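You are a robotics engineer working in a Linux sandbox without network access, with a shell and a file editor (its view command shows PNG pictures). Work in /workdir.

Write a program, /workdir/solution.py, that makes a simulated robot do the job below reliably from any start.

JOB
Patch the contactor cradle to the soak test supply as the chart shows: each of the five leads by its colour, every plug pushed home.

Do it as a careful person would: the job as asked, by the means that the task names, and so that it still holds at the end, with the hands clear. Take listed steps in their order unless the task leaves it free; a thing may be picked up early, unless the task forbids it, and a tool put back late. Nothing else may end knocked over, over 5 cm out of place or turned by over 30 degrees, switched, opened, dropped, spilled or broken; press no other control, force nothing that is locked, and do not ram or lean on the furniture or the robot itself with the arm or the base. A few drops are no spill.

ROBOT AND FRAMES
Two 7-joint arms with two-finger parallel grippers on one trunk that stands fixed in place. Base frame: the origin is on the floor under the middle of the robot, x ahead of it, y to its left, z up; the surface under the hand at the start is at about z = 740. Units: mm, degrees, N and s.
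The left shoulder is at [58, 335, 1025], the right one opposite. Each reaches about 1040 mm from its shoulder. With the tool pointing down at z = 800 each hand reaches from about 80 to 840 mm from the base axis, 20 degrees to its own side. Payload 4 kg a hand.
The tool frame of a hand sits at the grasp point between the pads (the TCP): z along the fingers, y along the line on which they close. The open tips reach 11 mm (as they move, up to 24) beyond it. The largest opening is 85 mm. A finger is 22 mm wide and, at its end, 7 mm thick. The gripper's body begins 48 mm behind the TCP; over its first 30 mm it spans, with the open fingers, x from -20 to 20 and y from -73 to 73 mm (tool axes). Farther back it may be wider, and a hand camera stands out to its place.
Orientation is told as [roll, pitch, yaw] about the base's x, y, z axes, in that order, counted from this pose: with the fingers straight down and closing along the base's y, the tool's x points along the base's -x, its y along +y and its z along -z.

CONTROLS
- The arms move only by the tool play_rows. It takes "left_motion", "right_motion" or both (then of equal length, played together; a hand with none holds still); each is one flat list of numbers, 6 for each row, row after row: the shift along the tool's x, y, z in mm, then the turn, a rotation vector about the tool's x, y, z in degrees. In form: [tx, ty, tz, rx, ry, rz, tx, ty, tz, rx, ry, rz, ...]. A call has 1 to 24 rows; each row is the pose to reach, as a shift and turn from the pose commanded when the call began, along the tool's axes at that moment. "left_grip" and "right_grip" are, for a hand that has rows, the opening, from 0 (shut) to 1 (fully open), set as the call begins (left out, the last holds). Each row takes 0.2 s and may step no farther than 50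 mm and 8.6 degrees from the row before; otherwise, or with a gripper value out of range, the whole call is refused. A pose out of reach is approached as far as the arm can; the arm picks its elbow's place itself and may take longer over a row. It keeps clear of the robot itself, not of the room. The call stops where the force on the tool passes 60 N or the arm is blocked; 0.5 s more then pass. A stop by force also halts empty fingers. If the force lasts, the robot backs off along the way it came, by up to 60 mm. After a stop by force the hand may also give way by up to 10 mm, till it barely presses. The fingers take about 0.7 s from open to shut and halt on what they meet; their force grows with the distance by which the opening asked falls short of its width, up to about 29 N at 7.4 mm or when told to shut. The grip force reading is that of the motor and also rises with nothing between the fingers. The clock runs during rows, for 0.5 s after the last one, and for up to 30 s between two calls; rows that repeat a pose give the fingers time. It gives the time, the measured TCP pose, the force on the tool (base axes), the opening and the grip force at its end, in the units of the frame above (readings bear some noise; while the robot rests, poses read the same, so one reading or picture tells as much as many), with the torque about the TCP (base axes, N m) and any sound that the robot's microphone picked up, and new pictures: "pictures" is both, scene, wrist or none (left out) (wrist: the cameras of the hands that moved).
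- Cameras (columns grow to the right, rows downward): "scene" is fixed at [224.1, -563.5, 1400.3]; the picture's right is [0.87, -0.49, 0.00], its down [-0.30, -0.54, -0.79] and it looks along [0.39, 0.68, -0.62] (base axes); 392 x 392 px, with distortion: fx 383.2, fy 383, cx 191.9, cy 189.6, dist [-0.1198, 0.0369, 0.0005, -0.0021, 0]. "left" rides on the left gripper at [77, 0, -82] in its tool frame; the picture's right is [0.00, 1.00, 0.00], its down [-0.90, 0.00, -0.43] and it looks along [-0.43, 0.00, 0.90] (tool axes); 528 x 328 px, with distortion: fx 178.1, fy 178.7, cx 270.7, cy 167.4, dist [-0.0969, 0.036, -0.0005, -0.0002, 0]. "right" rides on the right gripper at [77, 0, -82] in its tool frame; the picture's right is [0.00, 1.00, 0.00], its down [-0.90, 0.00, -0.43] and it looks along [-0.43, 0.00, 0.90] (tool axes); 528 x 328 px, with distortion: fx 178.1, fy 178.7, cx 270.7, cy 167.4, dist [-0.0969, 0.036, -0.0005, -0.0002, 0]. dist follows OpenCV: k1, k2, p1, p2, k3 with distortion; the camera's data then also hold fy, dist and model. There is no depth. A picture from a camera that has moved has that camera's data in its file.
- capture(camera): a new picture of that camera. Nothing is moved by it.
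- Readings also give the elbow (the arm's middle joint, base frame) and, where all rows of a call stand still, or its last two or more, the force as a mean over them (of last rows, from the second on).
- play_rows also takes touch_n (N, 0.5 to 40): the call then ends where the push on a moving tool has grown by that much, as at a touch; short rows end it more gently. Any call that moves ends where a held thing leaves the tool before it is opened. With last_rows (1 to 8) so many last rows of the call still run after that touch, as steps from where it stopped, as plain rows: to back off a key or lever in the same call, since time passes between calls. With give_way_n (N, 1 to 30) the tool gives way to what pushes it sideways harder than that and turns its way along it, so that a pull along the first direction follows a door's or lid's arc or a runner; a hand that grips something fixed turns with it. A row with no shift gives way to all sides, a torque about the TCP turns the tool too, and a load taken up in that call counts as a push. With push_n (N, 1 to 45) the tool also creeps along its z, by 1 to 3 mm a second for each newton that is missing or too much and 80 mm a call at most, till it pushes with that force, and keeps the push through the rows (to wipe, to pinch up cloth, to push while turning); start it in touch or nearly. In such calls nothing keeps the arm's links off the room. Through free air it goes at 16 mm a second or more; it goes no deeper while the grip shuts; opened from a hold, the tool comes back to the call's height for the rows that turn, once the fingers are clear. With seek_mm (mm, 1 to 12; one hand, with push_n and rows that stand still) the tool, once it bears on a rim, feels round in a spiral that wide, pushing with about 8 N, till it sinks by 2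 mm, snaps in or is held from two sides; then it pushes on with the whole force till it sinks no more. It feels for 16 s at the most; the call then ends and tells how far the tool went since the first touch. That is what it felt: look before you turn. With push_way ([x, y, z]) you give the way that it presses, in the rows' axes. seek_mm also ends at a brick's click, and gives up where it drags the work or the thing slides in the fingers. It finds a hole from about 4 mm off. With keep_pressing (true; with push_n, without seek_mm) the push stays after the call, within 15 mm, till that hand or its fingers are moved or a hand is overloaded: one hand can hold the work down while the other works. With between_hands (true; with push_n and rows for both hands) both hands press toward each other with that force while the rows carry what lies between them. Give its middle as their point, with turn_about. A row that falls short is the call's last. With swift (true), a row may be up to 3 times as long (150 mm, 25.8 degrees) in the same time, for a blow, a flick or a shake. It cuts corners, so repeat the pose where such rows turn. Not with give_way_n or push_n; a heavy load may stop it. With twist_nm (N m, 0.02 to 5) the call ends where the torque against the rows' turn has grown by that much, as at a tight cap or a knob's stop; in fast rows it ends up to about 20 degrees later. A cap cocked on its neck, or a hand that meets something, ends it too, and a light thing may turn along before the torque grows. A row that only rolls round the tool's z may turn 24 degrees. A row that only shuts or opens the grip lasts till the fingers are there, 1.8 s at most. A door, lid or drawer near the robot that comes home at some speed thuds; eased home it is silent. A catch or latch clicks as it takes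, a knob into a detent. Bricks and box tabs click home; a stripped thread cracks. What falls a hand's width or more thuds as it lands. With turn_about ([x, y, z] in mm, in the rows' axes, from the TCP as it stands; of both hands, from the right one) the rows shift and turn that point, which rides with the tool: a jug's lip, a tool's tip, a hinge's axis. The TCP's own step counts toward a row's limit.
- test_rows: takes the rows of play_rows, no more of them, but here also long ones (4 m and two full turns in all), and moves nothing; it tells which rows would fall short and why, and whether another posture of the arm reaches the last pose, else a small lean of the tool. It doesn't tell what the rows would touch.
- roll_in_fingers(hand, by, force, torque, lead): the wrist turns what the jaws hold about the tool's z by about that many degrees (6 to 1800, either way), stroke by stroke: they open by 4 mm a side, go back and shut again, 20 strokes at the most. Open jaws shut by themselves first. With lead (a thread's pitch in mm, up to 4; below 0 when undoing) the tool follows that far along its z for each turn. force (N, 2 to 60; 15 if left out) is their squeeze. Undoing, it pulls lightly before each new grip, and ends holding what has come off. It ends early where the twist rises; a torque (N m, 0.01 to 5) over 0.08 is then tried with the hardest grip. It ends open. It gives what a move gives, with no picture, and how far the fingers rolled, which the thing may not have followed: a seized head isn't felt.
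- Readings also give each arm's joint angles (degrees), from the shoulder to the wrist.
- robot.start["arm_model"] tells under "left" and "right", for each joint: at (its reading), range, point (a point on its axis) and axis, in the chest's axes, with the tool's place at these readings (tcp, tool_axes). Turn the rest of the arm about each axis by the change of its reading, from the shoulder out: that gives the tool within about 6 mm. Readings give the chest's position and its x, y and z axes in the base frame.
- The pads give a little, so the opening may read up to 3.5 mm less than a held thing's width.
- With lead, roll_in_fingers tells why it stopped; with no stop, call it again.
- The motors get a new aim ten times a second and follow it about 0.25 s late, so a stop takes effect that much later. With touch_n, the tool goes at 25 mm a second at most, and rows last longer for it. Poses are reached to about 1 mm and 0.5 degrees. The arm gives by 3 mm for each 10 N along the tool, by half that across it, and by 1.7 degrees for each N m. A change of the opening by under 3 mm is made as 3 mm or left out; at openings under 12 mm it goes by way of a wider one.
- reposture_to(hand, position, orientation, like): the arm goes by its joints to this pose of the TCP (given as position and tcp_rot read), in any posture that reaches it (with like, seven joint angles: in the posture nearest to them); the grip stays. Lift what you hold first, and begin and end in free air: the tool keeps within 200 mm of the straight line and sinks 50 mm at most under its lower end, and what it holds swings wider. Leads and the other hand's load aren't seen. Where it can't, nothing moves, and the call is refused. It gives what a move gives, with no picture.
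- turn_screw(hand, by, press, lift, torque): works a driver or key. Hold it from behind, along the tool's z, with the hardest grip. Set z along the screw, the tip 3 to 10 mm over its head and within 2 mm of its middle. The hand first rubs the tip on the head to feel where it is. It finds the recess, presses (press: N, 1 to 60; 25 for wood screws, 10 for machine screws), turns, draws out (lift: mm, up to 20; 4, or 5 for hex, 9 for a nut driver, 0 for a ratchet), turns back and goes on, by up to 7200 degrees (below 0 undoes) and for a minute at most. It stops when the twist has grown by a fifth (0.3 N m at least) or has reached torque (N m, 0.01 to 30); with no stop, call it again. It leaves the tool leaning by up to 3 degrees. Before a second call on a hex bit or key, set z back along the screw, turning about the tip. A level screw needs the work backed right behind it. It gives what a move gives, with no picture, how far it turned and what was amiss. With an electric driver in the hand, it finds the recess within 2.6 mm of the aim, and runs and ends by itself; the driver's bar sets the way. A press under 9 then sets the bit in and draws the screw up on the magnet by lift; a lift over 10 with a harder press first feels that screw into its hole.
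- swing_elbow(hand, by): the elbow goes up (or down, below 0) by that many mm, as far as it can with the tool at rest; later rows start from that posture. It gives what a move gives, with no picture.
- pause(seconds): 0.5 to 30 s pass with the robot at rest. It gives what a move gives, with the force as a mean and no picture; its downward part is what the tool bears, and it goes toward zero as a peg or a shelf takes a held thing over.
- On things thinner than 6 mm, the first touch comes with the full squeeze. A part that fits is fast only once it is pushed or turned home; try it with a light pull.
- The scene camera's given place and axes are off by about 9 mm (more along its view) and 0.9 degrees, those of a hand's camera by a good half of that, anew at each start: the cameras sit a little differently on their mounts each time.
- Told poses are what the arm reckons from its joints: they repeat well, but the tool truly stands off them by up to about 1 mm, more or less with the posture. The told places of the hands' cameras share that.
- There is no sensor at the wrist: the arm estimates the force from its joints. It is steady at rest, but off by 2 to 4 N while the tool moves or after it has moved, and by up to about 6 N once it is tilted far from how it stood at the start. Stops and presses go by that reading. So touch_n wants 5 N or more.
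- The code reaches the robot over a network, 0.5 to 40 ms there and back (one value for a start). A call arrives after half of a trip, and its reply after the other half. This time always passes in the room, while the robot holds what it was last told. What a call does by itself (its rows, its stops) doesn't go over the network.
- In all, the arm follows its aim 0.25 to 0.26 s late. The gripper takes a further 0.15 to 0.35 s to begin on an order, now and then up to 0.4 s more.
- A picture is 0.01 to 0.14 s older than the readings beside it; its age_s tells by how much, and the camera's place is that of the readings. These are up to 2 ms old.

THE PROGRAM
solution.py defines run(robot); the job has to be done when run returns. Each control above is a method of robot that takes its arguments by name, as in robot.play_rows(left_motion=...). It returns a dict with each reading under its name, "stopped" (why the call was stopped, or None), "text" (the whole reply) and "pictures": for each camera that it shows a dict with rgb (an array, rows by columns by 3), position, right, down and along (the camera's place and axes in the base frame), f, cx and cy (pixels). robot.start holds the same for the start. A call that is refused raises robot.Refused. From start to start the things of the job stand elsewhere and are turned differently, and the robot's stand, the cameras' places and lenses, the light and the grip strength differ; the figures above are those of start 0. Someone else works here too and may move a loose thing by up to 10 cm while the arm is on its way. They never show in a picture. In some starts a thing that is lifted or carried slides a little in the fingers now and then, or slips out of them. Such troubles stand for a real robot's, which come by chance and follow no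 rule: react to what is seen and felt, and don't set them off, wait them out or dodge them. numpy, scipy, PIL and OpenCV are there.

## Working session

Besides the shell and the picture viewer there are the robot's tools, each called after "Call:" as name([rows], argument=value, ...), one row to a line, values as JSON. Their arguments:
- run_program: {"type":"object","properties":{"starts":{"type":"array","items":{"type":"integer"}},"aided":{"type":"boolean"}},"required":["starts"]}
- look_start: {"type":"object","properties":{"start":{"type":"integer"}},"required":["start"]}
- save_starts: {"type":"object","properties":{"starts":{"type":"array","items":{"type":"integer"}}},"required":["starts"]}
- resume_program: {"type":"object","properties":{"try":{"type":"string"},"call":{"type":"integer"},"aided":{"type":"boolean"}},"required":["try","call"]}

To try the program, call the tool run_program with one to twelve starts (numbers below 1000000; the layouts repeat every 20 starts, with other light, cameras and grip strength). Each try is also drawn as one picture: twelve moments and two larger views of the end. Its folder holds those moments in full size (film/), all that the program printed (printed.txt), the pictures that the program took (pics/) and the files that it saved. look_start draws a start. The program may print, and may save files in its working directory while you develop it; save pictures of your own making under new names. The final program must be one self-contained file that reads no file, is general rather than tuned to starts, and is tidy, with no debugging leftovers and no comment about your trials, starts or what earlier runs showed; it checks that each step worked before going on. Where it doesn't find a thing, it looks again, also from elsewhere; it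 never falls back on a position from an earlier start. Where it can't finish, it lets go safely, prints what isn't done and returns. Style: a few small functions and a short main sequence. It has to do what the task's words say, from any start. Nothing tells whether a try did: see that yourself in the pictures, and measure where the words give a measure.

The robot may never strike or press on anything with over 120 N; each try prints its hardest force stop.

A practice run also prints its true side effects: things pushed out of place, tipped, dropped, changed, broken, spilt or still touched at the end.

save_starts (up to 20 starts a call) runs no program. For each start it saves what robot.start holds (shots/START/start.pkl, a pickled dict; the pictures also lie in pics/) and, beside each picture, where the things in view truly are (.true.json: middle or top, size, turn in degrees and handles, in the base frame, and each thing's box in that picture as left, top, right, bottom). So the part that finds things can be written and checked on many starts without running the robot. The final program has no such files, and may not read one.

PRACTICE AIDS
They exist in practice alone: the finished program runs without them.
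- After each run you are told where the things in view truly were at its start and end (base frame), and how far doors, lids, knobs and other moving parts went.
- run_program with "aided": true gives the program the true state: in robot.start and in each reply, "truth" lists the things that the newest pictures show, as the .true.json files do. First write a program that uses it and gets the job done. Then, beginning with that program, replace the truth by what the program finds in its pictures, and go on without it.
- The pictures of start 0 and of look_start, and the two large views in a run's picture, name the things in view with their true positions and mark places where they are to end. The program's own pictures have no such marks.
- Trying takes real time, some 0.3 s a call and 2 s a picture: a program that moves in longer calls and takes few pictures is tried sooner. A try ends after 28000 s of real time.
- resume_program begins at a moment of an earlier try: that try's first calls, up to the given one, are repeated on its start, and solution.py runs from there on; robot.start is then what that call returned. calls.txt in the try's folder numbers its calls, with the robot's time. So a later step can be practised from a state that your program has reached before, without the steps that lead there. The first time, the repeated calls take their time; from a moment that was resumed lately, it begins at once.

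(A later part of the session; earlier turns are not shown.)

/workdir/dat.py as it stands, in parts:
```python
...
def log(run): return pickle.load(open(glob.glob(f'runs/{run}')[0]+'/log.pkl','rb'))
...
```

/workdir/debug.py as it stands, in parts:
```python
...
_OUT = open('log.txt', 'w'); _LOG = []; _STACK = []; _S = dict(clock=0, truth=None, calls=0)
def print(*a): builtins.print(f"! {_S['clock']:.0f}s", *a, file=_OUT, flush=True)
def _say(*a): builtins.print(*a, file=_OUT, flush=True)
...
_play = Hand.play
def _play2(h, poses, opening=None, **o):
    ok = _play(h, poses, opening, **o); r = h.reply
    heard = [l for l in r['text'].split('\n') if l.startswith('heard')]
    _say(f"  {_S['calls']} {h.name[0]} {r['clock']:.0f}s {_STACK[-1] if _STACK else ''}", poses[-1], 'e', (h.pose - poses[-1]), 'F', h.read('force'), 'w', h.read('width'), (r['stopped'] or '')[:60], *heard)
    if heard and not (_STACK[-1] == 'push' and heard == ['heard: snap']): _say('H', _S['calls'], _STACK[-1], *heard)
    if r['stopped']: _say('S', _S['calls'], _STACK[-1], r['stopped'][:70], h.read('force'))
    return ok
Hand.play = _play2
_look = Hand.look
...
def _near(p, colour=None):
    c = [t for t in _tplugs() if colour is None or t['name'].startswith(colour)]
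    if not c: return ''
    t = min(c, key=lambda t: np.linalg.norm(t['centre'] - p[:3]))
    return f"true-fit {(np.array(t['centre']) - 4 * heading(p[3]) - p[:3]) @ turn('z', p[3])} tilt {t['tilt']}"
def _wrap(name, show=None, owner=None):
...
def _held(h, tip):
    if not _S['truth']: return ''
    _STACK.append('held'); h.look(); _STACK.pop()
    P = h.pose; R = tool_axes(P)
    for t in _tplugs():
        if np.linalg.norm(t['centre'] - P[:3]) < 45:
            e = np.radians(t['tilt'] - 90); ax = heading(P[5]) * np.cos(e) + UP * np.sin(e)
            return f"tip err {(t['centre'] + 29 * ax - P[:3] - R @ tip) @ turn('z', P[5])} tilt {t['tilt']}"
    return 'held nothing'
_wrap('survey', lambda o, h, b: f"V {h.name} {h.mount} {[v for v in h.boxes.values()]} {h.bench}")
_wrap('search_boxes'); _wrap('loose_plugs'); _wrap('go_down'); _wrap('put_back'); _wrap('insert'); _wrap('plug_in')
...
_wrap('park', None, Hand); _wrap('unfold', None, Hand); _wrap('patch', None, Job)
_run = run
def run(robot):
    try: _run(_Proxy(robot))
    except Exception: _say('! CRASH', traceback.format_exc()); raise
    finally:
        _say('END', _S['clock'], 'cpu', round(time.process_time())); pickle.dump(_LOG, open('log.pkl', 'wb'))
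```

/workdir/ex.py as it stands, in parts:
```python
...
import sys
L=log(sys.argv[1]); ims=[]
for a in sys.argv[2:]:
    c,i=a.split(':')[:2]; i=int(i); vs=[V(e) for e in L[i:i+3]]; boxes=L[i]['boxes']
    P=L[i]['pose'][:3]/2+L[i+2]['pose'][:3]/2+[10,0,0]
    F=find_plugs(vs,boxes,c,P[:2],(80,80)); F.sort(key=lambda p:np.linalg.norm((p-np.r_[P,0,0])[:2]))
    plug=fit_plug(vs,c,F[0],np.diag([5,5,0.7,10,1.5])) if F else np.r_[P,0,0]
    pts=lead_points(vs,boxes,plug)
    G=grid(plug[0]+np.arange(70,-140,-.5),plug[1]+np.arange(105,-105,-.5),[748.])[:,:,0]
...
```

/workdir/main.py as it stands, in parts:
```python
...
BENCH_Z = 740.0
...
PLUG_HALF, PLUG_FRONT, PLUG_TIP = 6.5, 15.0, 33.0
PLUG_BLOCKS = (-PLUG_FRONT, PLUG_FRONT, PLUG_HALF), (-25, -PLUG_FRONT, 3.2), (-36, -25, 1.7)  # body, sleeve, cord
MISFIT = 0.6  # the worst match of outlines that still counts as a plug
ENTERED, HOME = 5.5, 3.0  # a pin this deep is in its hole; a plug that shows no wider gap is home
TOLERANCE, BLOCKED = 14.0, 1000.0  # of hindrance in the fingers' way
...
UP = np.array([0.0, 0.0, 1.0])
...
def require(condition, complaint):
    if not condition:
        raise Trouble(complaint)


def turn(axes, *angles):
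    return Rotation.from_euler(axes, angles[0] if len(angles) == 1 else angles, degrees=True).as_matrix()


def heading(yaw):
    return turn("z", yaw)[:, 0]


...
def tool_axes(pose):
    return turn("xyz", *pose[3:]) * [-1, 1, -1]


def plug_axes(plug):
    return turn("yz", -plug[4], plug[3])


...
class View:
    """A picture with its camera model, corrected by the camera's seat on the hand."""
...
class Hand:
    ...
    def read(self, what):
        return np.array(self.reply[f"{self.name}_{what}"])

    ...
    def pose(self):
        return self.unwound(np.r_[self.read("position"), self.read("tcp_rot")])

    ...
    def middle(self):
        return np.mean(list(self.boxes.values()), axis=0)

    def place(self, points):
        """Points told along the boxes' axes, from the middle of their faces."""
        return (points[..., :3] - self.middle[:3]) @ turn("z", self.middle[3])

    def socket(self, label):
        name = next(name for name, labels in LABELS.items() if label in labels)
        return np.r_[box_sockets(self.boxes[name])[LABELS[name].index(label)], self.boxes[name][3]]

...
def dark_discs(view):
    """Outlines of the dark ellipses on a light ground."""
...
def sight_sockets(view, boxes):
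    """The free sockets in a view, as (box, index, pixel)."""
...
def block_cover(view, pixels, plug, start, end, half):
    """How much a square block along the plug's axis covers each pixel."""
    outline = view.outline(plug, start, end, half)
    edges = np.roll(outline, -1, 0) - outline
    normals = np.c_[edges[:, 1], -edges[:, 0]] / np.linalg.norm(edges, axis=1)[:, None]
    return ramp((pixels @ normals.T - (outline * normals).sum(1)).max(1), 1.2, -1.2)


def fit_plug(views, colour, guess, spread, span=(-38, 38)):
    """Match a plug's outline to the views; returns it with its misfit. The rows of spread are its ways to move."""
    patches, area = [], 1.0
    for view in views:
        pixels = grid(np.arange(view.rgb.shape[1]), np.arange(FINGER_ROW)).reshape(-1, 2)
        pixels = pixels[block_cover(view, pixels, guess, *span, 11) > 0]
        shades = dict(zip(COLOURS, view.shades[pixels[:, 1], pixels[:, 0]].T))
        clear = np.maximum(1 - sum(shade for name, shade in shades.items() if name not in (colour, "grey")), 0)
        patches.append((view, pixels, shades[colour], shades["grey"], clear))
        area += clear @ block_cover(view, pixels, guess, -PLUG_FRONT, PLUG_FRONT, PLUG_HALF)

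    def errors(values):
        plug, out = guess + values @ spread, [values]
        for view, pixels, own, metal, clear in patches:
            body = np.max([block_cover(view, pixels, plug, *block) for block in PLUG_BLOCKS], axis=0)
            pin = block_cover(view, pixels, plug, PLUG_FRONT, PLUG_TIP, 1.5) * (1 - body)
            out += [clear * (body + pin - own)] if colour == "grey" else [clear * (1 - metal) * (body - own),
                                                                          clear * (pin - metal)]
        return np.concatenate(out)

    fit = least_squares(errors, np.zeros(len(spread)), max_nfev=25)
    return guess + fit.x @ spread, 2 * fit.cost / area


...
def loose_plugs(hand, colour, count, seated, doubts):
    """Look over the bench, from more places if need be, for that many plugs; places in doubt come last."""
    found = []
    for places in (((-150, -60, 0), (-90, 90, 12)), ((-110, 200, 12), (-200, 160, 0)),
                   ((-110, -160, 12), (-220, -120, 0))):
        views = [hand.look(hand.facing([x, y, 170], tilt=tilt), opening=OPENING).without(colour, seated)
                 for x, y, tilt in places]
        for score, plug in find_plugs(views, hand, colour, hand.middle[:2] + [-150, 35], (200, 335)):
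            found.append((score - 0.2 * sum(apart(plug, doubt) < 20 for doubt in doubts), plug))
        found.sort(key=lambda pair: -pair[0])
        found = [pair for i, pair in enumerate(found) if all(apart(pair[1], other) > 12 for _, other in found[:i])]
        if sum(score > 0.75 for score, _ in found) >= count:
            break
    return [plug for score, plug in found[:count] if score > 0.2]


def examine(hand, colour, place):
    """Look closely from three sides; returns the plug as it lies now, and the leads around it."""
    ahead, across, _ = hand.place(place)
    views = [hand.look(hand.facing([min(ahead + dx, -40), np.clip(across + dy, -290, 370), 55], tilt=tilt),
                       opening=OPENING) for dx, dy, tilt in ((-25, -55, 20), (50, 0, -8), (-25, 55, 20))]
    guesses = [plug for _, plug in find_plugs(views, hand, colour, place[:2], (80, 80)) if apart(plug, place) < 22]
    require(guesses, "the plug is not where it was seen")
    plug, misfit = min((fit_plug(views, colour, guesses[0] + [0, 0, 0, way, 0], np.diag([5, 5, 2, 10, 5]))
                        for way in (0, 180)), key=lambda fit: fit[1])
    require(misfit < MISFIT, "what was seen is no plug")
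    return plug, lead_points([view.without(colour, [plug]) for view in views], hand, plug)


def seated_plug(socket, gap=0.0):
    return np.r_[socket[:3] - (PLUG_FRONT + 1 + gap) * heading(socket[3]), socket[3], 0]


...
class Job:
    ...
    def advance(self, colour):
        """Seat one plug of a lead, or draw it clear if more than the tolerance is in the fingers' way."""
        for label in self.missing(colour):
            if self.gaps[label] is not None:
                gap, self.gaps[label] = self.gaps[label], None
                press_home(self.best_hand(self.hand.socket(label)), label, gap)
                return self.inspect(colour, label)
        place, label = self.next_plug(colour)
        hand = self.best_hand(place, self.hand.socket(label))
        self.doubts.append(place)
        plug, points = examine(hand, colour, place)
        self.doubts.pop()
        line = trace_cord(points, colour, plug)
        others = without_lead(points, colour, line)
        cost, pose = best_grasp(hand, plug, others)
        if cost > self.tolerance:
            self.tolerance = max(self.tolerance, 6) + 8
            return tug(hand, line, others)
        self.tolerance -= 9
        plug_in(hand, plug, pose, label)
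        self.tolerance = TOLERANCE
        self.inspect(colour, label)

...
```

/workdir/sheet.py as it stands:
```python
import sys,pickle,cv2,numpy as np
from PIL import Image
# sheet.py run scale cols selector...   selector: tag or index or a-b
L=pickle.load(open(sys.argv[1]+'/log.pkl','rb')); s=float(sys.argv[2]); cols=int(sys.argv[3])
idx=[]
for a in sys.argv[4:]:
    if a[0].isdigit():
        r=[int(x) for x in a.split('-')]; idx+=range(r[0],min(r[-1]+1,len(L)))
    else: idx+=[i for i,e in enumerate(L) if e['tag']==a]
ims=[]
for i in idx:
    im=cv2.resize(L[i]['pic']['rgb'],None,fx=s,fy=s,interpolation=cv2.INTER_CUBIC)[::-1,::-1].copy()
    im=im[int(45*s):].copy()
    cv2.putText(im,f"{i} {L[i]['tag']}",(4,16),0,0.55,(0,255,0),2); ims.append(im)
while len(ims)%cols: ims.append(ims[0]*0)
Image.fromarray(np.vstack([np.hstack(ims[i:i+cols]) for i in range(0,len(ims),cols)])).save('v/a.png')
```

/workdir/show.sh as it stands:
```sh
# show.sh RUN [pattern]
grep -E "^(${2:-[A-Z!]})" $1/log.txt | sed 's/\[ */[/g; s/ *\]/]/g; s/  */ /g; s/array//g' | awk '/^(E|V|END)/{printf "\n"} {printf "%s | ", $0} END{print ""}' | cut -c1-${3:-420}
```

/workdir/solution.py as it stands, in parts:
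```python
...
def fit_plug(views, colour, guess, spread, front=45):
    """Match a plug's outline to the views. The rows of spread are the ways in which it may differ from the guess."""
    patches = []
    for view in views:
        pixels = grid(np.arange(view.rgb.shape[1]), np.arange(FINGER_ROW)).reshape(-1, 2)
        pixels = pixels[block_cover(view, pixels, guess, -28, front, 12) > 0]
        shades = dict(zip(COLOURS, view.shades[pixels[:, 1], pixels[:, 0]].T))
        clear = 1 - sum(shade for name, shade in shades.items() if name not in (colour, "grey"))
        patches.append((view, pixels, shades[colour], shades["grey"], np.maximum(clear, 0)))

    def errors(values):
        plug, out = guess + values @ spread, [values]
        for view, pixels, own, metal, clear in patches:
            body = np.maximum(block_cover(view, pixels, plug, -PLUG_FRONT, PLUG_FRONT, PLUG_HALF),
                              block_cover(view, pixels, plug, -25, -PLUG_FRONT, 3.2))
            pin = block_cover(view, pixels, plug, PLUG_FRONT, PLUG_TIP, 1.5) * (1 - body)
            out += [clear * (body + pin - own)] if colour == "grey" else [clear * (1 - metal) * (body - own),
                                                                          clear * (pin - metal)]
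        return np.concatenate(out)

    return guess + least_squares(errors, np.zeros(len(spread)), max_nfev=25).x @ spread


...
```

```bash
cd /workdir && python - <<'E'
s=open('main.py').read()
def rep(a,b):
    global s
    assert s.count(a)==1,(s.count(a),a)
    s=s.replace(a,b)
rep('''    plug, misfit = min((fit_plug(views, colour, guesses[0] + [0, 0, 0, way, 0], np.diag([5, 5, 2, 10, 5]))
                        for way in (0, 180)), key=lambda fit: fit[1])
    require(misfit < MISFIT, "what was seen is no plug")
''','''    plug, _ = min((fit_plug(views, colour, guesses[0] + [0, 0, 0, way, 0], np.diag([5, 5, 2, 10, 5]))
                   for way in (0, 180)), key=lambda fit: fit[1])
    if abs(plug[4]) < 4.5 and plug[2] < BENCH_Z + PLUG_HALF + 1.5:
        flat = np.r_[plug[:2], BENCH_Z + PLUG_HALF, plug[3], 0]
        plug, _ = fit_plug(views, colour, flat, np.diag([5, 5, 0, 10, 0]))
''')
rep("MISFIT = 0.6  # the worst match of outlines that still counts as a plug\n","")
rep("hand.middle[:2] + [-150, 35], (200, 335)","hand.middle[:2] + [-160, 40], (200, 310)")
rep("score - 0.2 * sum(","score - 0.12 * sum(")
rep("return [plug for score, plug in found[:count] if score > 0.2]","return [plug for _, plug in found[:count]]")
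rep("        self.doubts.pop()\n","")
rep("    patches, area = [], 1.0\n","    patches = []\n")
rep("        area += clear @ block_cover(view, pixels, guess, -PLUG_FRONT, PLUG_FRONT, PLUG_HALF)\n","")
rep("2 * fit.cost / area","fit.cost")
open('main.py','w').write(s)
d=open('debug.py').read()
i=d.index("_wrap('survey'"); j=d.index("_run = run")
d=d[:i]+'''def _f(v, n=1): return '[' + ' '.join(f'{x:.{n}f}' for x in v) + ']'
_wrap('survey', lambda o, h, b: f"V {h.name[0]} {_f(h.mount[:3])} {' '.join(_f(v[[0, 1, 3]]) for v in h.boxes.values())}")
for _n in ('search_boxes', 'loose_plugs', 'go_down', 'put_back', 'plug_in', 'let_go', 'grasp'): _wrap(_n)
_wrap('examine', lambda o, h, c, p: f"E {c} {h.name[0]} p{len(_LOG) - 3} c{_S['calls']} {_f(np.r_[h.place(o[0])[:2], o[0][2] - 746.5, o[0][3:]], 0)} {_near(o[0], c)}")
_wrap('best_grasp', lambda o, h, p, others: f"G {o[0]:.0f} {_f(((o[1][:3] - p[:3]) @ plug_axes(p))[[0, 2]] + [7, -21], 0)}")
_wrap('tug', lambda o, h, l, p: "T tug")
_wrap('press_home', lambda o, h, l, g: "T pressed")
_insert = insert
def insert(h, label, tip):
    _S['first'] = True; _STACK.append('insert')
    try: return _insert(h, label, tip)
    finally: _STACK.pop(); _S['first'] = False
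_push = push
def push(h, s, tip, first):
    if _S.get('first') and _S['truth']: _say('I', _held(h, tip)); _S['first'] = False
    return _push(h, s, tip, first)
_wrap('push', lambda o, h, s, tip, f: f"P {o[0]:.1f}{'s' if o[1] else ''}" + (_f((h.pose[:3] + tool_axes(h.pose) @ tip - s[:3])[1:]) if o[0] > 5 else ''))
_wrap('seat_gap', lambda o, h, c, l: f"C {l.replace(' ', '')} {o if o is None else round(o, 1)} " + (_near(seated_plug(h.socket(l)), c) if o is not None else ''))
_wrap('park', None, Hand); _wrap('unfold', None, Hand); _wrap('patch', None, Job)
_advance = Job.advance
def _advance2(j, c):
    if _S['clock'] > _CAP: raise _TimeUp()
    return _advance(j, c)
Job.advance = _advance2
class _TimeUp(Exception): pass
_CAP = 800
'''+d[j:]
d=d.replace("    except Exception: _say","    except _TimeUp: _say('! TIME UP')\n    except Exception: _say")
d=d.replace('''return f"true-fit {(np.array(t['centre']) - 4 * heading(p[3]) - p[:3]) @ turn('z', p[3])} tilt {t['tilt']}"''','''return _f(np.r_[(np.array(t['centre']) - 4 * heading(p[3]) - p[:3]) @ turn('z', p[3]), t['tilt'] - 90], 0)''')
d=d.replace('''return f"tip err {(t['centre'] + 29 * ax - P[:3] - R @ tip) @ turn('z', P[5])} tilt {t['tilt']}"''','''return _f(np.r_[(t['centre'] + 29 * ax - P[:3] - R @ tip) @ turn('z', P[5]), t['tilt'] - 90], 0)''')
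d=d.replace("    ok = _play(h, poses, opening, **o); r = h.reply","    _play(h, poses, opening, **o); r = h.reply").replace("    return ok\n","")
d=d.replace("_say('S', _S['calls'], _STACK[-1], r['stopped'][:70], h.read('force'))","_say('S', _S['calls'], _STACK[-1], r['stopped'].split('): ')[-1][:24], _f(h.read('force'), 0))")
d=d.replace('''def print(*a): builtins.print(f"! {_S['clock']:.0f}s", *a, file=_OUT, flush=True)''','''def print(*a): builtins.print("!", *[str(x).split('lead: ')[-1] for x in a], file=_OUT, flush=True)''')
open('debug.py','w').write(d)
E
cat main.py debug.py > solution.py && python -c "import solution" && rm -f log.txt; python -m pyflakes main.py 2>/dev/null
```

```text
(no output)
```

Call:
run_program(starts=[0,13,5,16,2,9], aided=true)

```text
start 0: the program ran to its end; ended at 825 s after 713 calls; force stops 0; side effects: none; picture: runs/011_start0/film.png
truly, at the start (base frame, mm): brown lead middle [340.0, -3.0, 743.0]; brown plug middle [451.0, 64.0, 746.0], turned -69.0 degrees; brown plug middle [468.0, 19.0, 746.0], turned -69.0 degrees; black lead middle [325.0, -160.0, 744.0]; black plug middle [451.0, -127.0, 747.0], turned -86.0 degrees; black plug middle [455.0, -174.0, 746.0], turned -86.0 degrees; grey lead middle [481.0, 217.0, 744.0]; grey plug middle [570.0, 313.0, 746.0], turned -54.0 degrees; grey plug middle [599.0, 274.0, 746.0], turned -54.0 degrees; red lead middle [414.0, 162.0, 743.0]; red plug middle [540.0, 195.0, 747.0], turned -85.0 degrees; red plug middle [544.0, 148.0, 746.0], turned -85.0 degrees; blue lead middle [395.0, -96.0, 743.0]; blue plug middle [524.0, -45.0, 746.0], turned -77.0 degrees; blue plug middle [517.0, -95.0, 746.0], turned -76.0 degrees; grease pen middle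 [610.0, -270.0, 795.0], turned -90.0 degrees
truly, at the end (base frame, mm): brown lead middle [477.0, 72.0, 756.0]; brown plug middle [581.0, 212.0, 778.0], turned -89.0 degrees; brown plug middle [582.0, -34.0, 778.0], turned -90.0 degrees; black lead middle [321.0, -165.0, 743.0]; black plug middle [441.0, -135.0, 746.0], turned -85.0 degrees; black plug middle [455.0, -174.0, 746.0], turned -86.0 degrees; grey lead middle [441.0, 84.0, 744.0]; grey plug middle [481.0, 206.0, 746.0], turned -28.0 degrees; grey plug middle [533.0, 182.0, 746.0], turned -33.0 degrees; red lead middle [431.0, -7.0, 748.0]; red plug middle [466.0, 123.0, 753.0], turned -27.0 degrees; red plug middle [579.0, 2.0, 778.0], turned -90.0 degrees; blue lead middle [434.0, -139.0, 753.0]; blue plug middle [516.0, -45.0, 746.0], turned -64.0 degrees; blue plug middle [582.0, -142.0, 778.0], turned -90.0 degrees; grease pen middle [610.0, -270.0, 795.0], turned -90.0 degrees

start 13: the program ran to its end; ended at 832 s after 679 calls; force stops 0; side effects: none; picture: runs/011_start13/film.png
truly, at the start (base frame, mm): brown lead middle [473.0, 60.0, 744.0]; brown plug middle [590.0, 9.0, 746.0], turned -127.0 degrees; brown plug middle [566.0, -34.0, 746.0], turned -124.0 degrees; black lead middle [407.0, -272.0, 743.0]; black plug middle [512.0, -202.0, 746.0], turned -59.0 degrees; black plug middle [537.0, -243.0, 746.0], turned -59.0 degrees; grey lead middle [425.0, 184.0, 743.0]; grey plug middle [553.0, 210.0, 746.0], turned -89.0 degrees; grey plug middle [554.0, 162.0, 746.0], turned -90.0 degrees; red lead middle [437.0, 125.0, 745.0]; red plug middle [551.0, 139.0, 747.0], turned -110.0 degrees; red plug middle [573.0, 69.0, 747.0], turned -99.0 degrees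; blue lead middle [453.0, -97.0, 743.0]; blue plug middle [583.0, -90.0, 746.0], turned -98.0 degrees; blue plug middle [576.0, -137.0, 746.0], turned -98.0 degrees; scrap tray middle [425.0, 360.0, 753.0], turned -90.0 degrees
truly, at the end (base frame, mm): brown lead middle [530.0, 23.0, 755.0]; brown plug middle [632.0, 162.0, 778.0], turned -90.0 degrees; brown plug middle [632.0, -84.0, 778.0], turned -90.0 degrees; black lead middle [407.0, -272.0, 743.0]; black plug middle [512.0, -202.0, 746.0], turned -59.0 degrees; black plug middle [537.0, -243.0, 746.0], turned -59.0 degrees; grey lead middle [417.0, 185.0, 743.0]; grey plug middle [553.0, 210.0, 746.0], turned -90.0 degrees; grey plug middle [532.0, 114.0, 746.0], turned -110.0 degrees; red lead middle [556.0, 22.0, 761.0]; red plug middle [632.0, 54.0, 778.0], turned -90.0 degrees; red plug middle [632.0, -48.0, 778.0], turned 14.0 degrees; blue lead middle [515.0, -86.0, 760.0]; blue plug middle [632.0, 18.0, 778.0], turned -90.0 degrees; blue plug middle [632.0, -192.0, 778.0], turned -90.0 degrees; black thumb nut middle [490.0, 489.0, 855.0], turned -90.0 degrees

start 5: the program ran to its end; ended at 832 s after 706 calls; force stops 0; side effects: none; picture: runs/011_start5/film.png
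truly, at the start (base frame, mm): brown lead middle [395.0, -101.0, 743.0]; brown plug middle [522.0, -71.0, 746.0], turned -87.0 degrees; brown plug middle [524.0, -119.0, 746.0], turned -87.0 degrees; black lead middle [382.0, -317.0, 744.0]; black plug middle [510.0, -301.0, 746.0], turned -91.0 degrees; black plug middle [510.0, -349.0, 746.0], turned -96.0 degrees; grey lead middle [468.0, 152.0, 743.0]; grey plug middle [598.0, 138.0, 746.0], turned -110.0 degrees; grey plug middle [582.0, 93.0, 746.0], turned -110.0 degrees; red lead middle [452.0, -31.0, 743.0]; red plug middle [574.0, 12.0, 746.0], turned -81.0 degrees; red plug middle [582.0, -35.0, 746.0], turned -81.0 degrees; blue lead middle [437.0, -251.0, 743.0]; blue plug middle [550.0, -185.0, 746.0], turned -70.0 degrees; blue plug middle [565.0, -231.0, 746.0], turned -68.0 degrees; grease pen middle [660.0, -420.0, 795.0], turned -90.0 degrees
truly, at the end (base frame, mm): brown lead middle [521.0, -62.0, 759.0]; brown plug middle [632.0, 62.0, 778.0], turned -90.0 degrees; brown plug middle [632.0, -184.0, 778.0], turned -90.0 degrees; black lead middle [382.0, -317.0, 744.0]; black plug middle [510.0, -301.0, 746.0], turned -91.0 degrees; black plug middle [510.0, -349.0, 746.0], turned -96.0 degrees; grey lead middle [468.0, 152.0, 743.0]; grey plug middle [598.0, 138.0, 746.0], turned -110.0 degrees; grey plug middle [582.0, 93.0, 746.0], turned -110.0 degrees; red lead middle [301.0, -174.0, 739.0]; red plug middle [427.0, -182.0, 759.0], turned -96.0 degrees; red plug middle [425.0, -181.0, 746.0], turned -90.0 degrees; blue lead middle [437.0, -251.0, 743.0]; blue plug middle [550.0, -185.0, 746.0], turned -70.0 degrees; blue plug middle [565.0, -231.0, 746.0], turned -68.0 degrees;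 arc cover middle [490.0, 440.0, 841.0], turned -90.0 degrees

start 16: the program ran to its end; ended at 804 s after 707 calls; force stops 1, the hardest at 64 N; side effects: none; picture: runs/011_start16/film.png
truly, at the start (base frame, mm): brown lead middle [412.0, 80.0, 743.0]; brown plug middle [538.0, 112.0, 746.0], turned -86.0 degrees; brown plug middle [541.0, 64.0, 746.0], turned -86.0 degrees; black lead middle [379.0, -157.0, 743.0]; black plug middle [490.0, -102.0, 747.0], turned -80.0 degrees; black plug middle [511.0, -137.0, 746.0], turned -73.0 degrees; grey lead middle [406.0, 262.0, 744.0]; grey plug middle [521.0, 304.0, 746.0], turned -81.0 degrees; grey plug middle [541.0, 266.0, 746.0], turned -87.0 degrees; red lead middle [405.0, 229.0, 745.0]; red plug middle [545.0, 206.0, 746.0], turned -104.0 degrees; red plug middle [504.0, 165.0, 746.0], turned -105.0 degrees; blue lead middle [419.0, -77.0, 744.0]; blue plug middle [522.0, 6.0, 746.0], turned -62.0 degrees; blue plug middle [541.0, -37.0, 746.0], turned -60.0 degrees; grease pen middle [610.0, -220.0, 795.0], turned -90.0 degrees
truly, at the end (base frame, mm): brown lead middle [471.0, 138.0, 759.0]; brown plug middle [582.0, 262.0, 778.0], turned -90.0 degrees; brown plug middle [582.0, 16.0, 778.0], turned -90.0 degrees; black lead middle [379.0, -157.0, 743.0]; black plug middle [490.0, -102.0, 747.0], turned -80.0 degrees; black plug middle [511.0, -137.0, 746.0], turned -73.0 degrees; grey lead middle [400.0, 127.0, 744.0]; grey plug middle [455.0, 236.0, 746.0], turned -35.0 degrees; grey plug middle [473.0, 237.0, 746.0], turned -29.0 degrees; red lead middle [417.0, 83.0, 751.0]; red plug middle [582.0, 154.0, 778.0], turned -90.0 degrees; red plug middle [453.0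, -19.0, 747.0], turned -60.0 degrees; blue lead middle [420.0, -77.0, 744.0]; blue plug middle [522.0, 6.0, 746.0], turned -62.0 degrees; blue plug middle [541.0, -37.0, 746.0], turned -60.0 degrees; burnt coil middle [495.0, 480.0, 757.0], turned -84.0 degrees

start 2: the program ran to its end; ended at 53 s after 50 calls; force stops 0; side effects: none; picture: runs/011_start2/film.png
truly, at the start (base frame, mm): brown lead middle [449.0, 42.0, 743.0]; brown plug middle [575.0, 9.0, 746.0], turned -115.0 degrees; brown plug middle [555.0, -34.0, 746.0], turned -115.0 degrees; black lead middle [389.0, -215.0, 743.0]; black plug middle [519.0, -203.0, 746.0], turned -95.0 degrees; black plug middle [514.0, -251.0, 746.0], turned -95.0 degrees; grey lead middle [496.0, 214.0, 743.0]; grey plug middle [610.0, 279.0, 746.0], turned -71.0 degrees; grey plug middle [625.0, 233.0, 746.0], turned -71.0 degrees; red lead middle [429.0, 151.0, 744.0]; red plug middle [554.0, 189.0, 747.0], turned -86.0 degrees; red plug middle [558.0, 142.0, 746.0], turned -85.0 degrees; blue lead middle [432.0, -40.0, 743.0]; blue plug middle [549.0, -98.0, 746.0], turned -128.0 degrees; blue plug middle [520.0, -136.0, 746.0], turned -128.0 degrees; grease pen middle [660.0, -320.0, 795.0], turned -90.0 degrees
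truly, at the end (base frame, mm): brown lead middle [449.0, 42.0, 743.0]; brown plug middle [575.0, 9.0, 746.0], turned -115.0 degrees; brown plug middle [555.0, -34.0, 746.0], turned -115.0 degrees; black lead middle [389.0, -215.0, 743.0]; black plug middle [519.0, -203.0, 746.0], turned -95.0 degrees; black plug middle [514.0, -251.0, 746.0], turned -95.0 degrees; grey lead middle [496.0, 214.0, 743.0]; grey plug middle [610.0, 279.0, 746.0], turned -71.0 degrees; grey plug middle [625.0, 233.0, 746.0], turned -71.0 degrees; red lead middle [429.0, 151.0, 744.0]; red plug middle [554.0, 189.0, 747.0], turned -86.0 degrees; red plug middle [558.0, 142.0, 746.0], turned -85.0 degrees; blue lead middle [432.0, -40.0, 743.0]; blue plug middle [549.0, -98.0, 746.0], turned -128.0 degrees; blue plug middle [520.0, -136.0, 746.0], turned -128.0 degrees; black thumb nut middle [490.0, 489.0, 855.0], turned -90.0 degrees

start 9: the program ran to its end; ended at 812 s after 739 calls; force stops 0; side effects: none; picture: runs/011_start9/film.png
truly, at the start (base frame, mm): brown lead middle [415.0, -82.0, 743.0]; brown plug middle [542.0, -53.0, 746.0], turned -88.0 degrees; brown plug middle [543.0, -101.0, 746.0], turned -88.0 degrees; black lead middle [316.0, -170.0, 743.0]; black plug middle [446.0, -169.0, 746.0], turned -100.0 degrees; black plug middle [437.0, -216.0, 746.0], turned -100.0 degrees; grey lead middle [343.0, 135.0, 743.0]; grey plug middle [469.0, 167.0, 746.0], turned -86.0 degrees; grey plug middle [472.0, 119.0, 746.0], turned -86.0 degrees; red lead middle [370.0, 17.0, 743.0]; red plug middle [486.0, 77.0, 746.0], turned -73.0 degrees; red plug middle [500.0, 31.0, 746.0], turned -73.0 degrees; blue lead middle [420.0, -206.0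, 747.0]; blue plug middle [543.0, -171.0, 746.0], turned -85.0 degrees; blue plug middle [548.0, -219.0, 746.0], turned -85.0 degrees; grease pen middle [610.0, -370.0, 795.0], turned -90.0 degrees
truly, at the end (base frame, mm): brown lead middle [471.0, -12.0, 760.0]; brown plug middle [582.0, 112.0, 778.0], turned -90.0 degrees; brown plug middle [582.0, -134.0, 778.0], turned -90.0 degrees; black lead middle [416.0, -31.0, 752.0]; black plug middle [582.0, 76.0, 778.0], turned -90.0 degrees; black plug middle [430.0, -213.0, 746.0], turned -142.0 degrees; grey lead middle [343.0, 135.0, 743.0]; grey plug middle [469.0, 167.0, 746.0], turned -86.0 degrees; grey plug middle [472.0, 119.0, 746.0], turned -86.0 degrees; red lead middle [431.0, -54.0, 749.0]; red plug middle [493.0, 88.0, 746.0], turned -45.0 degrees; red plug middle [582.0, -98.0, 778.0], turned -90.0 degrees; blue lead middle [465.0, -136.0, 762.0]; blue plug middle [582.0, -32.0, 778.0], turned -90.0 degrees; blue plug middle [582.0, -242.0, 778.0], turned -90.0 degrees; cleaning caddy middle [425.0, -470.0, 759.0], turned -90.0 degrees
```

```bash
cd /workdir; for s in 0 13 5 2; do echo "== $s"; bash show.sh runs/011_start$s "[A-Z!]" 230 | head -24; done
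```

```text
== 0

V r [-1.1 1.3 -2.1] [594.0 -70.4 0.0] [594.1 139.7 0.0] | 
V l [6.7 4.6 8.2] [595.6 -69.0 -0.1] [595.7 141.1 0.0] | 
E brown r p21 c59 [-130 -17 0 20 0] [0 -0 -0 0] | G 0 [0 0] | I [0 0 -0 0] | P 16.7s[0.4 -0.4] | C 1 None  | ! the plug is not where it was seen | 
E brown l p36 c112 [-134 46 0 52 0] [-2 -0 -0 0] | G 0 [0 0] | I [-1 -0 -0 0] | P 16.3s[0.3 -0.4] | C L1 None  | ! the plug is not where it was seen | ! the plug is not where it was seen | ! the plug is not where it was seen | ! t
E red l p105 c287 [-55 112 0 4 0] [-1 -1 -0 0] | G 0 [0 0] | I [-1 -1 0 0] | P 16.1s[0.3 -0.0] | C A1 None  | 
E red l p113 c322 [-59 167 0 19 0] [-1 -1 0 0] | G 28 [3 3] | S 328 tug the force on the tool ch [2 1 0] | T tug | ! the plug is not where it was seen | 
E red l p123 c353 [-61 173 0 22 0] [-1 -2 0 0] | G 20 [-0 3] | I [-5 -1 17 18] | P -6.3 | P -3.7 | P -5.0 | P -9.4 | P -8.6 | P -8.5 | P -8.5 | P -7.9 | P -8.0 | ! the hole was not found | 
E red l p129 c424 [-79 165 0 36 0] [-1 -1 -0 0] | G 20 [-6 0] | T tug | 
E red l p134 c443 [-103 135 0 58 0] [-2 -1 -0 0] | G 0 [0 0] | I [-4 -1 13 14] | P -7.8 | P -7.8 | P -7.6 | P -7.7 | P -7.5 | P -7.3 | P -7.2 | P -7.1 | P -7.2 | ! the hole was not found | 
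E red l p140 c514 [-115 121 0 55 0] [-2 -0 0 2] | G 9 [0 3] | I [-4 -1 12 15] | P -4.9 | P -5.4 | P -5.9 | P -8.7 | P -7.8 | P -7.5 | P -7.4 | P -7.2 | P -7.2 | ! the hole was not found | 
E red l p146 c585 [-131 107 0 60 0] [-1 -0 0 0] | G 3 [0 3] | S 591 tug the force on the tool ch [2 3 0] | T tug | ! the plug is not where it was seen | 
E red l p156 c616 [-126 101 0 68 0] [-2 0 -0 0] | G 1 [0 0] | I [-5 -1 14 16] | P -4.9 | P -4.9 | P -4.9 | P -8.2 | P -8.3 | P -7.9 | P -7.4 | P -3.2 | P -3.3 | ! the hole was not found | 
E blue r p162 c688 [-82 -131 0 15 0] [1 0 -1 0] | G 0 [0 0] | I [-0 0 0 0] | P 16.5s[0.5 -0.5] | C A2 None  | ! TIME UP | 
END 825.5 cpu 27 | 
== 13

V r [-0.6 -0.2 -0.8] [645.2 -120.7 -0.2] [645.5 89.3 -0.1] | 
V l [0.1 0.9 0.9] [645.5 -119.3 0.1] [644.8 90.7 0.2] | 
E brown r p21 c59 [-82 -17 0 -34 0] [-1 0 -0 0] | G 0 [-0 0] | I [-2 1 0 0] | P 16.5s[0.8 -0.2] | C 1 None  | ! the plug is not where it was seen | ! the plug is not where it was seen | 
E brown l p41 c124 [-58 26 0 -37 0] [-0 -1 -0 0] | G 1 [-0 0] | I [0 -0 2 4] | P 17.2s[-0.0 -1.1] | C L1 None  | ! the plug is not where it was seen | ! the plug is not where it was seen | 
E brown l p65 c198 [-90 162 2 39 -17] [65 -37 29 1] | G 18 [-6 3] | S 204 tug the force on the tool ch [1 2 0] | T tug | ! the plug is not where it was seen | ! the plug is not where it was seen | ! the plug is not where it was se
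E red r p93 c272 [-88 160 0 22 0] [-1 0 -0 0] | G 59 [0 3] | T tug | 
E red r p98 c291 [-144 140 0 27 0] [-1 1 -0 0] | G 5 [-6 0] | I [-1 1 6 8] | P 0.4 | P 0.2 | P 0.4 | P 0.2 | P 0.2 | P 0.3 | P 0.2 | P 0.5 | P 4.3 | ! the hole was not found | 
E red r p104 c368 [-159 131 8 36 1] [-1 1 -0 1] | G 1 [-0 0] | I [-2 0 -0 0] | P 16.8s[0.5 0.5] | C A1 None  | 
E red r p112 c403 [-253 87 0 146 0] [1 0 -0 0] | G 0 [-0 0] | I [-1 0 8 10] | P -5.8 | P -5.4 | P -2.8 | P -5.9 | H 434 insert heard: pop | P -9.8 | P -4.4 | P -2.4 | P -4.6 | P -11.9 | ! the hole was not found | 
E red l p118 c479 [-247 81 1 143 -6] [-0 1 0 -6] | G 0 [-0 0] | I [-1 -0 -1 -1] | P 16.9s[0.0 1.1] | C 24V None  | 
E red l p126 c514 [-166 74 8 131 15] [-0 0 1 14] | G 1 [0 0] | ! the fingers did not close on the plug alone | 
E red r p131 c531 [-166 72 8 129 17] [1 -0 2 15] | G 2 [-6 -0] | ! the fingers did not close on the plug alone | 
E red r p136 c549 [-165 73 9 128 16] [0 -0 2 15] | G 1 [-0 0] | T tug | 
E red l p141 c569 [-131 61 4 116 10] [-1 -0 2 10] | G 1 [0 0] | I [-0 -1 2 3] | P 15.2s[-0.2 -0.9] | C A1 None  | ! the plug is not where it was seen | 
E blue r p154 c618 [-71 -122 0 -8 0] [-2 1 -0 0] | G 0 [-0 0] | I [-2 0 -0 0] | P 17.1s[0.6 -0.3] | C A2 None  | 
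E blue r p162 c653 [-74 -78 0 16 0] [-1 1 -0 0] | G 13 [-6 0] | I [-0 0 1 0] | P 16.3s[0.6 -0.6] | C 0V None  | ! TIME UP | 
END 831.6 cpu 27 | 
== 5

V r [3.4 -2.3 1.7] [644.9 -10.1 0.2] [645.2 -220.3 0.1] | 
V l [-3.6 -3.8 -0.2] [645.5 -10.9 -0.1] [645.0 -220.9 -0.2] | 
E brown r p21 c59 [-124 -4 0 3 0] [-1 0 -0 0] | G 0 [-0 0] | I [-1 1 -0 0] | P 16.2s[0.1 -0.4] | C 1 None  | ! the plug is not where it was seen | ! the plug is not where it was seen | 
E brown l p41 c123 [-123 47 0 34 0] [-1 1 -0 0] | G 0 [0 0] | I [-1 -0 0 0] | P 16.2s[0.5 -0.1] | C L1 None  | ! the plug is not where it was seen | ! the plug is not where it was seen | ! the plug is not where it was seen | ! the
E red r p99 c271 [-67 79 0 9 0] [-0 0 -0 0] | G 0 [-0 0] | H 277 plug_in heard: thud | S 277 plug_in the held thing left the [-0 -0 -0] | ! the plug slipped out | 
E red r p104 c293 [-85 67 0 2 0] [-1 0 -1 0] | G 0 [0 0] | I [0 0 0 0] | P 15.9s[0.2 -0.5] | C A1 None  | 
E red r p112 c328 [-74 127 0 20 0] [-0 -0 -0 0] | G 0 [-0 -0] | I [-3 0 10 13] | P -6.9 | P -6.6 | P -1.6 | H 355 insert heard: pop | P -17.3 | P 24.1[-1.4 -1.6] | C A1 26.3 [-20 1 -18 0] | ! the fingers did not close on the plug 
E red r p120 c391 [-34 -32 8 11 18] [-2 -0 6 0] | G 6 [-6 3] | I [-0 0 -6 -18] | P -0.7 | P -0.2 | P -0.6 | P -0.8 | P -0.7 | P -0.7 | P -0.7 | P 2.6 | P -0.7 | ! the hole was not found | 
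E red r p126 c463 [-54 -36 6 9 14] [1 -0 -7 0] | G 1 [0 -0] | I [3 1 -2 -14] | P -2.2 | P 0.8 | P -3.1 | P 0.9 | P -2.9 | P -3.0 | P -2.6 | P -2.8 | P -2.7 | ! the hole was not found | 
E red r p132 c535 [-72 -40 8 7 13] [1 -1 5 0] | G 14 [3 3] | T tug | 
E red r p137 c554 [-149 -58 10 -3 25] [1 1 2 0] | G 21 [-6 -0] | T tug | 
E red r p142 c573 [-183 -65 7 -0 21] [1 -1 5 0] | G 1 [-3 -0] | I [1 0 -7 -20] | P -2.4 | P -2.2 | P -2.1 | P -2.0 | P -2.2 | P -2.0 | P -2.3 | P -0.6 | P -2.2 | ! the hole was not found | 
E red r p148 c644 [-202 -66 9 -2 17] [1 1 3 0] | G 0 [0 0] | I [1 -0 -7 -17] | P -0.6 | P -0.7 | P -0.7 | P -0.8 | P -0.6 | P -0.6 | P -0.8 | P 3.1 | P -0.7 | ! the hole was not found | ! TIME UP | 
END 832.3 cpu 24 | 
== 2

V r [4.2 1.9 -10.7] [643.7 -120.0 -0.0] [643.8 89.6 -0.0] | ! Stopped: too few sockets could be measured | ! Not done: the brown lead is not home in socket L1. | ! Not done: the brown lead is not home in socket 1. | ! Not done: th
END 53.4 cpu 2 | 
```

```bash
cd /workdir && awk '$1>=444 && $1<=456' runs/011_start0/log.txt | grep "^  " | sed 's/\[ */[/g; s/ *\]/]/g; s/  */ /g' | cut -c1-170; python sheet.py runs/011_start0 0.8 3 25 26 135 137 126 143
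```

```text
 444 l 491s go_down [488.7 165.1 840. 0. -12. 58.2] e [0.2 0. 0.2 0.1 -0.2 -0.2] F [-0.3 0. 0.4] w 22.1 
 445 l 492s go_down [488.7 165.1 807.5 0. -12. 58.2] e [-0.4 -0.5 0.3 0.1 0.2 0.2] F [-0.3 -0.2 1.8] w 22.1 
 446 l 495s go_down [488.7 165.1 767.5 0. -12. 58.2] e [0.3 0.1 0. 0.1 0.1 0.] F [-0.4 -0.8 -0.4] w 22.1 
 447 l 496s grasp [488.8 165.1 767.5 0. -12. 58.2] e [0.2 0.1 0. 0.1 0.1 0.] F [-0.3 -0.9 -0.4] w 13.3 
 448 l 498s plug_in [470.3 135.4 770.5 0. -12. 58.2] e [0.5 -0.1 0.2 0.1 0.1 0.] F [-0.1 0.7 -0.6] w 13.3 
 449 l 499s plug_in [470.4 135.4 840. 0. -12. 58.2] e [0.5 0.4 0.6 0.1 0.1 0.1] F [-0.9 -0.1 1.1] w 13.3 
 450 l 501s insert [505.9 3.2 834. 0. -12. -0.1] e [-0.1 -0.3 -0. -0.3 -0.2 -0.] F [0.2 -0.7 1.] w 13.3 
 451 l 503s insert [543.9 3.1 813. 0. -12. -0.1] e [-0.1 0.2 0.3 0.2 -0.2 -0.] F [-1.7 1.1 -0.3] w 13.3 
 452 l 504s insert [545.9 3.1 799. 0. -12. -0.1] e [-1.7 -1.2 10.8 0.1 -0.8 0.1] F [-9.3 4.2 17.4] w 13.3 
 453 l 505s insert [549.9 3.1 799. 0. -12. -0.1] e [-2.2 -2.4 4.2 -0.4 0.1 0.1] F [-13.7 2.6 24.9] w 12.7 
 455 l 506s push [561.4 2.5 800.1 -0.1 -12. -0.] e [-12.8 -2.3 2.4 0.3 1.3 -0.3] F [-31.8 6.7 30.3] w 12.7 
 456 l 508s push [548.6 0.2 802.5 -0.1 -12. -0.] e [-0.5 0.1 -0.3 0. 0.2 -0.1] F [-11.1 2.5 20.1] w 12.7 
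```

View /workdir/v/a.png

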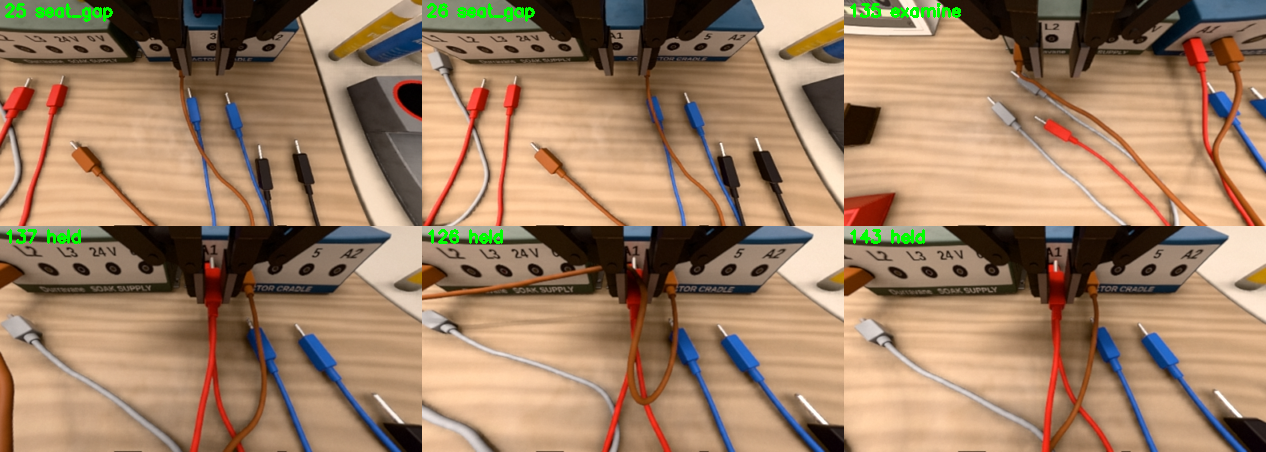

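```bash
cd /workdir && python - <<'E'
from dat import *
L=log('011_start2')
for i,e in enumerate(L):
    if e['hand']=='left':
        v=View(e['pic']); print(i,e['pose'].round(),len(dark_discs(v)),[(n[0],k) for n,k,_ in sight_sockets(v,e['boxes'])])
print(L[-1]['boxes'])
E
python sheet.py runs/011_start2 0.8 3 15-20
```

```text
10 [462.  60. 868.   0.   0.   1.] 5 []
11 [461.  35. 868.   0.  -0.   1.] 5 []
12 [462.  10. 868.   0.  -0.   1.] 4 []
13 [521.  67. 853.   0. -12. -29.] 8 []
14 [532.  36. 823.  -0. -25.   1.] 10 [('c', np.int64(2))]
15 [543. -23. 867.  -0.   0.   1.] 8 []
16 [535. -82. 824.  -0. -25.   1.] 7 [('c', np.int64(1)), ('c', np.int64(0)), ('c', np.int64(2)), ('s', np.int64(0))]
17 [ 524. -114.  853.    0.  -12.   31.] 9 [('s', np.int64(1)), ('s', np.int64(2)), ('c', np.int64(0)), ('c', np.int64(1)), ('c', np.int64(2)), ('c', np.int64(4))]
18 [553. -22. 841.   0. -12.   1.] 8 []
{'cradle': array([ 634.55, -120.64,  778.  ,    0.96]), 'supply': array([631.23,  77.88, 778.  ,   1.12])}
```

View /workdir/v/a.png

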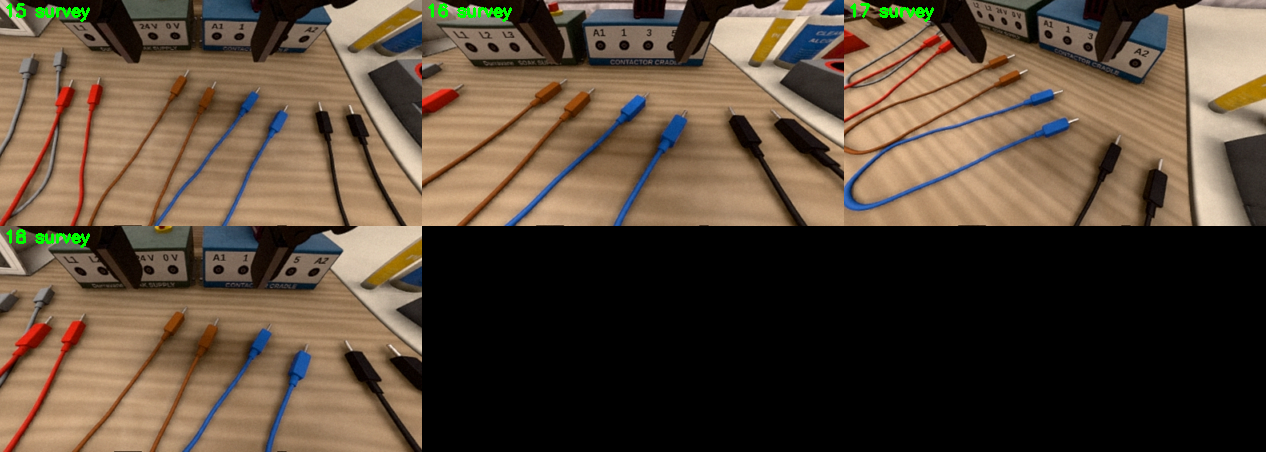

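```bash
cd /workdir && f(){ awk -v a=$2 -v b=$3 '$1>=a && $1<=b' runs/$1/log.txt | grep "^  " | sed 's/\[ */[/g; s/ *\]/]/g; s/  */ /g' | cut -c1-150; }; f 011_start0 325 329; f 011_start13 517 518; sed -i 's/boxes=L\[i\]\[.boxes.\]$/h=Replay(L,i)/; s/F=find_plugs(vs,boxes,c,P\[:2\],(80,80));/F=[p for _,p in find_plugs(vs,h,c,P[:2],(80,80))];/; s/np.diag(\[5,5,0.7,10,1.5\]))/np.diag([5,5,1,10,3]))[0]/; s/pts=lead_points(vs,boxes,plug)/pts=lead_points([v.without(c,[plug]) for v in vs],h,plug)/; s/+\[10,0,0\]/+[25,0,0]/' ex.py; python ex.py runs/011_start0 red:113 red:123 2>&1 | tail -3; sed -i 's/^L=log(sys.argv\[1\])/L=log(sys.argv[1].split("\/")[-1])/' ex.py; python ex.py runs/011_start0 red:113 red:123
```

```text
 325 l 342s go_down [466.7 175.5 765.5 0. 0. 23.3] e [1.6 -0.4 2.2 0. -0.3 0.2] F [1.7 1.2 5.4] w 16.1 
 326 l 348s tug [467.1 175.4 766. 0. -0.1 23.3] e [1.4 -1. 1.9 -0.5 -0. -0.3] F [1.8 -0.6 4.1] w 4.7 
 327 l 349s tug [467.1 175.4 774. 0. -0.1 23.3] e [-0.4 0.5 -1.1 -0.3 0.2 -0.3] F [0.7 -0.1 1.2] w 4.4 
 328 l 350s tug [402.8 223.3 773.8 0. 0. -36.7] e [55.1 -35.3 3. -0.1 -1.1 45.2] F [2.4 1. 0.5] w 4.4 stopped in row 6 (left hand): the force on the t
 329 l 351s tug [457.9 188. 771.8 -0.1 -1.1 8.5] e [0.6 0.7 -0.1 0. -0.2 0.1] F [4.8 1.4 1.6] w 4.4 
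 517 l 624s go_down [486.9 49.9 773.2 0. -27.3 130.8] e [0.2 0.1 -0.6 -0.1 -0.1 -0.1] F [1.5 -0.9 -0.3] w 21.9 
 518 l 625s grasp [487. 49.9 773.1 -0. -27.3 130.8] e [0.1 0.1 -0.4 -0.1 -0.1 -0.1] F [1.6 -0.9 -0.2] w 18.3 
    def log(run): return pickle.load(open(glob.glob(f'runs/{run}')[0]+'/log.pkl','rb'))
                                          ~~~~~~~~~~~~~~~~~~~~~~~~^^^
IndexError: list index out of range
red:113 [536.6 202.9 746.1  19.8   1.4] [31.3 26.6 29.7 25.4 32.5 26.6 33.7 27.4]
red:123 [535.4 208.5 745.6  22.4   1.2] [29.4 21.2 30.3 23.2 30.6 23.4 32.4 24.5]
```

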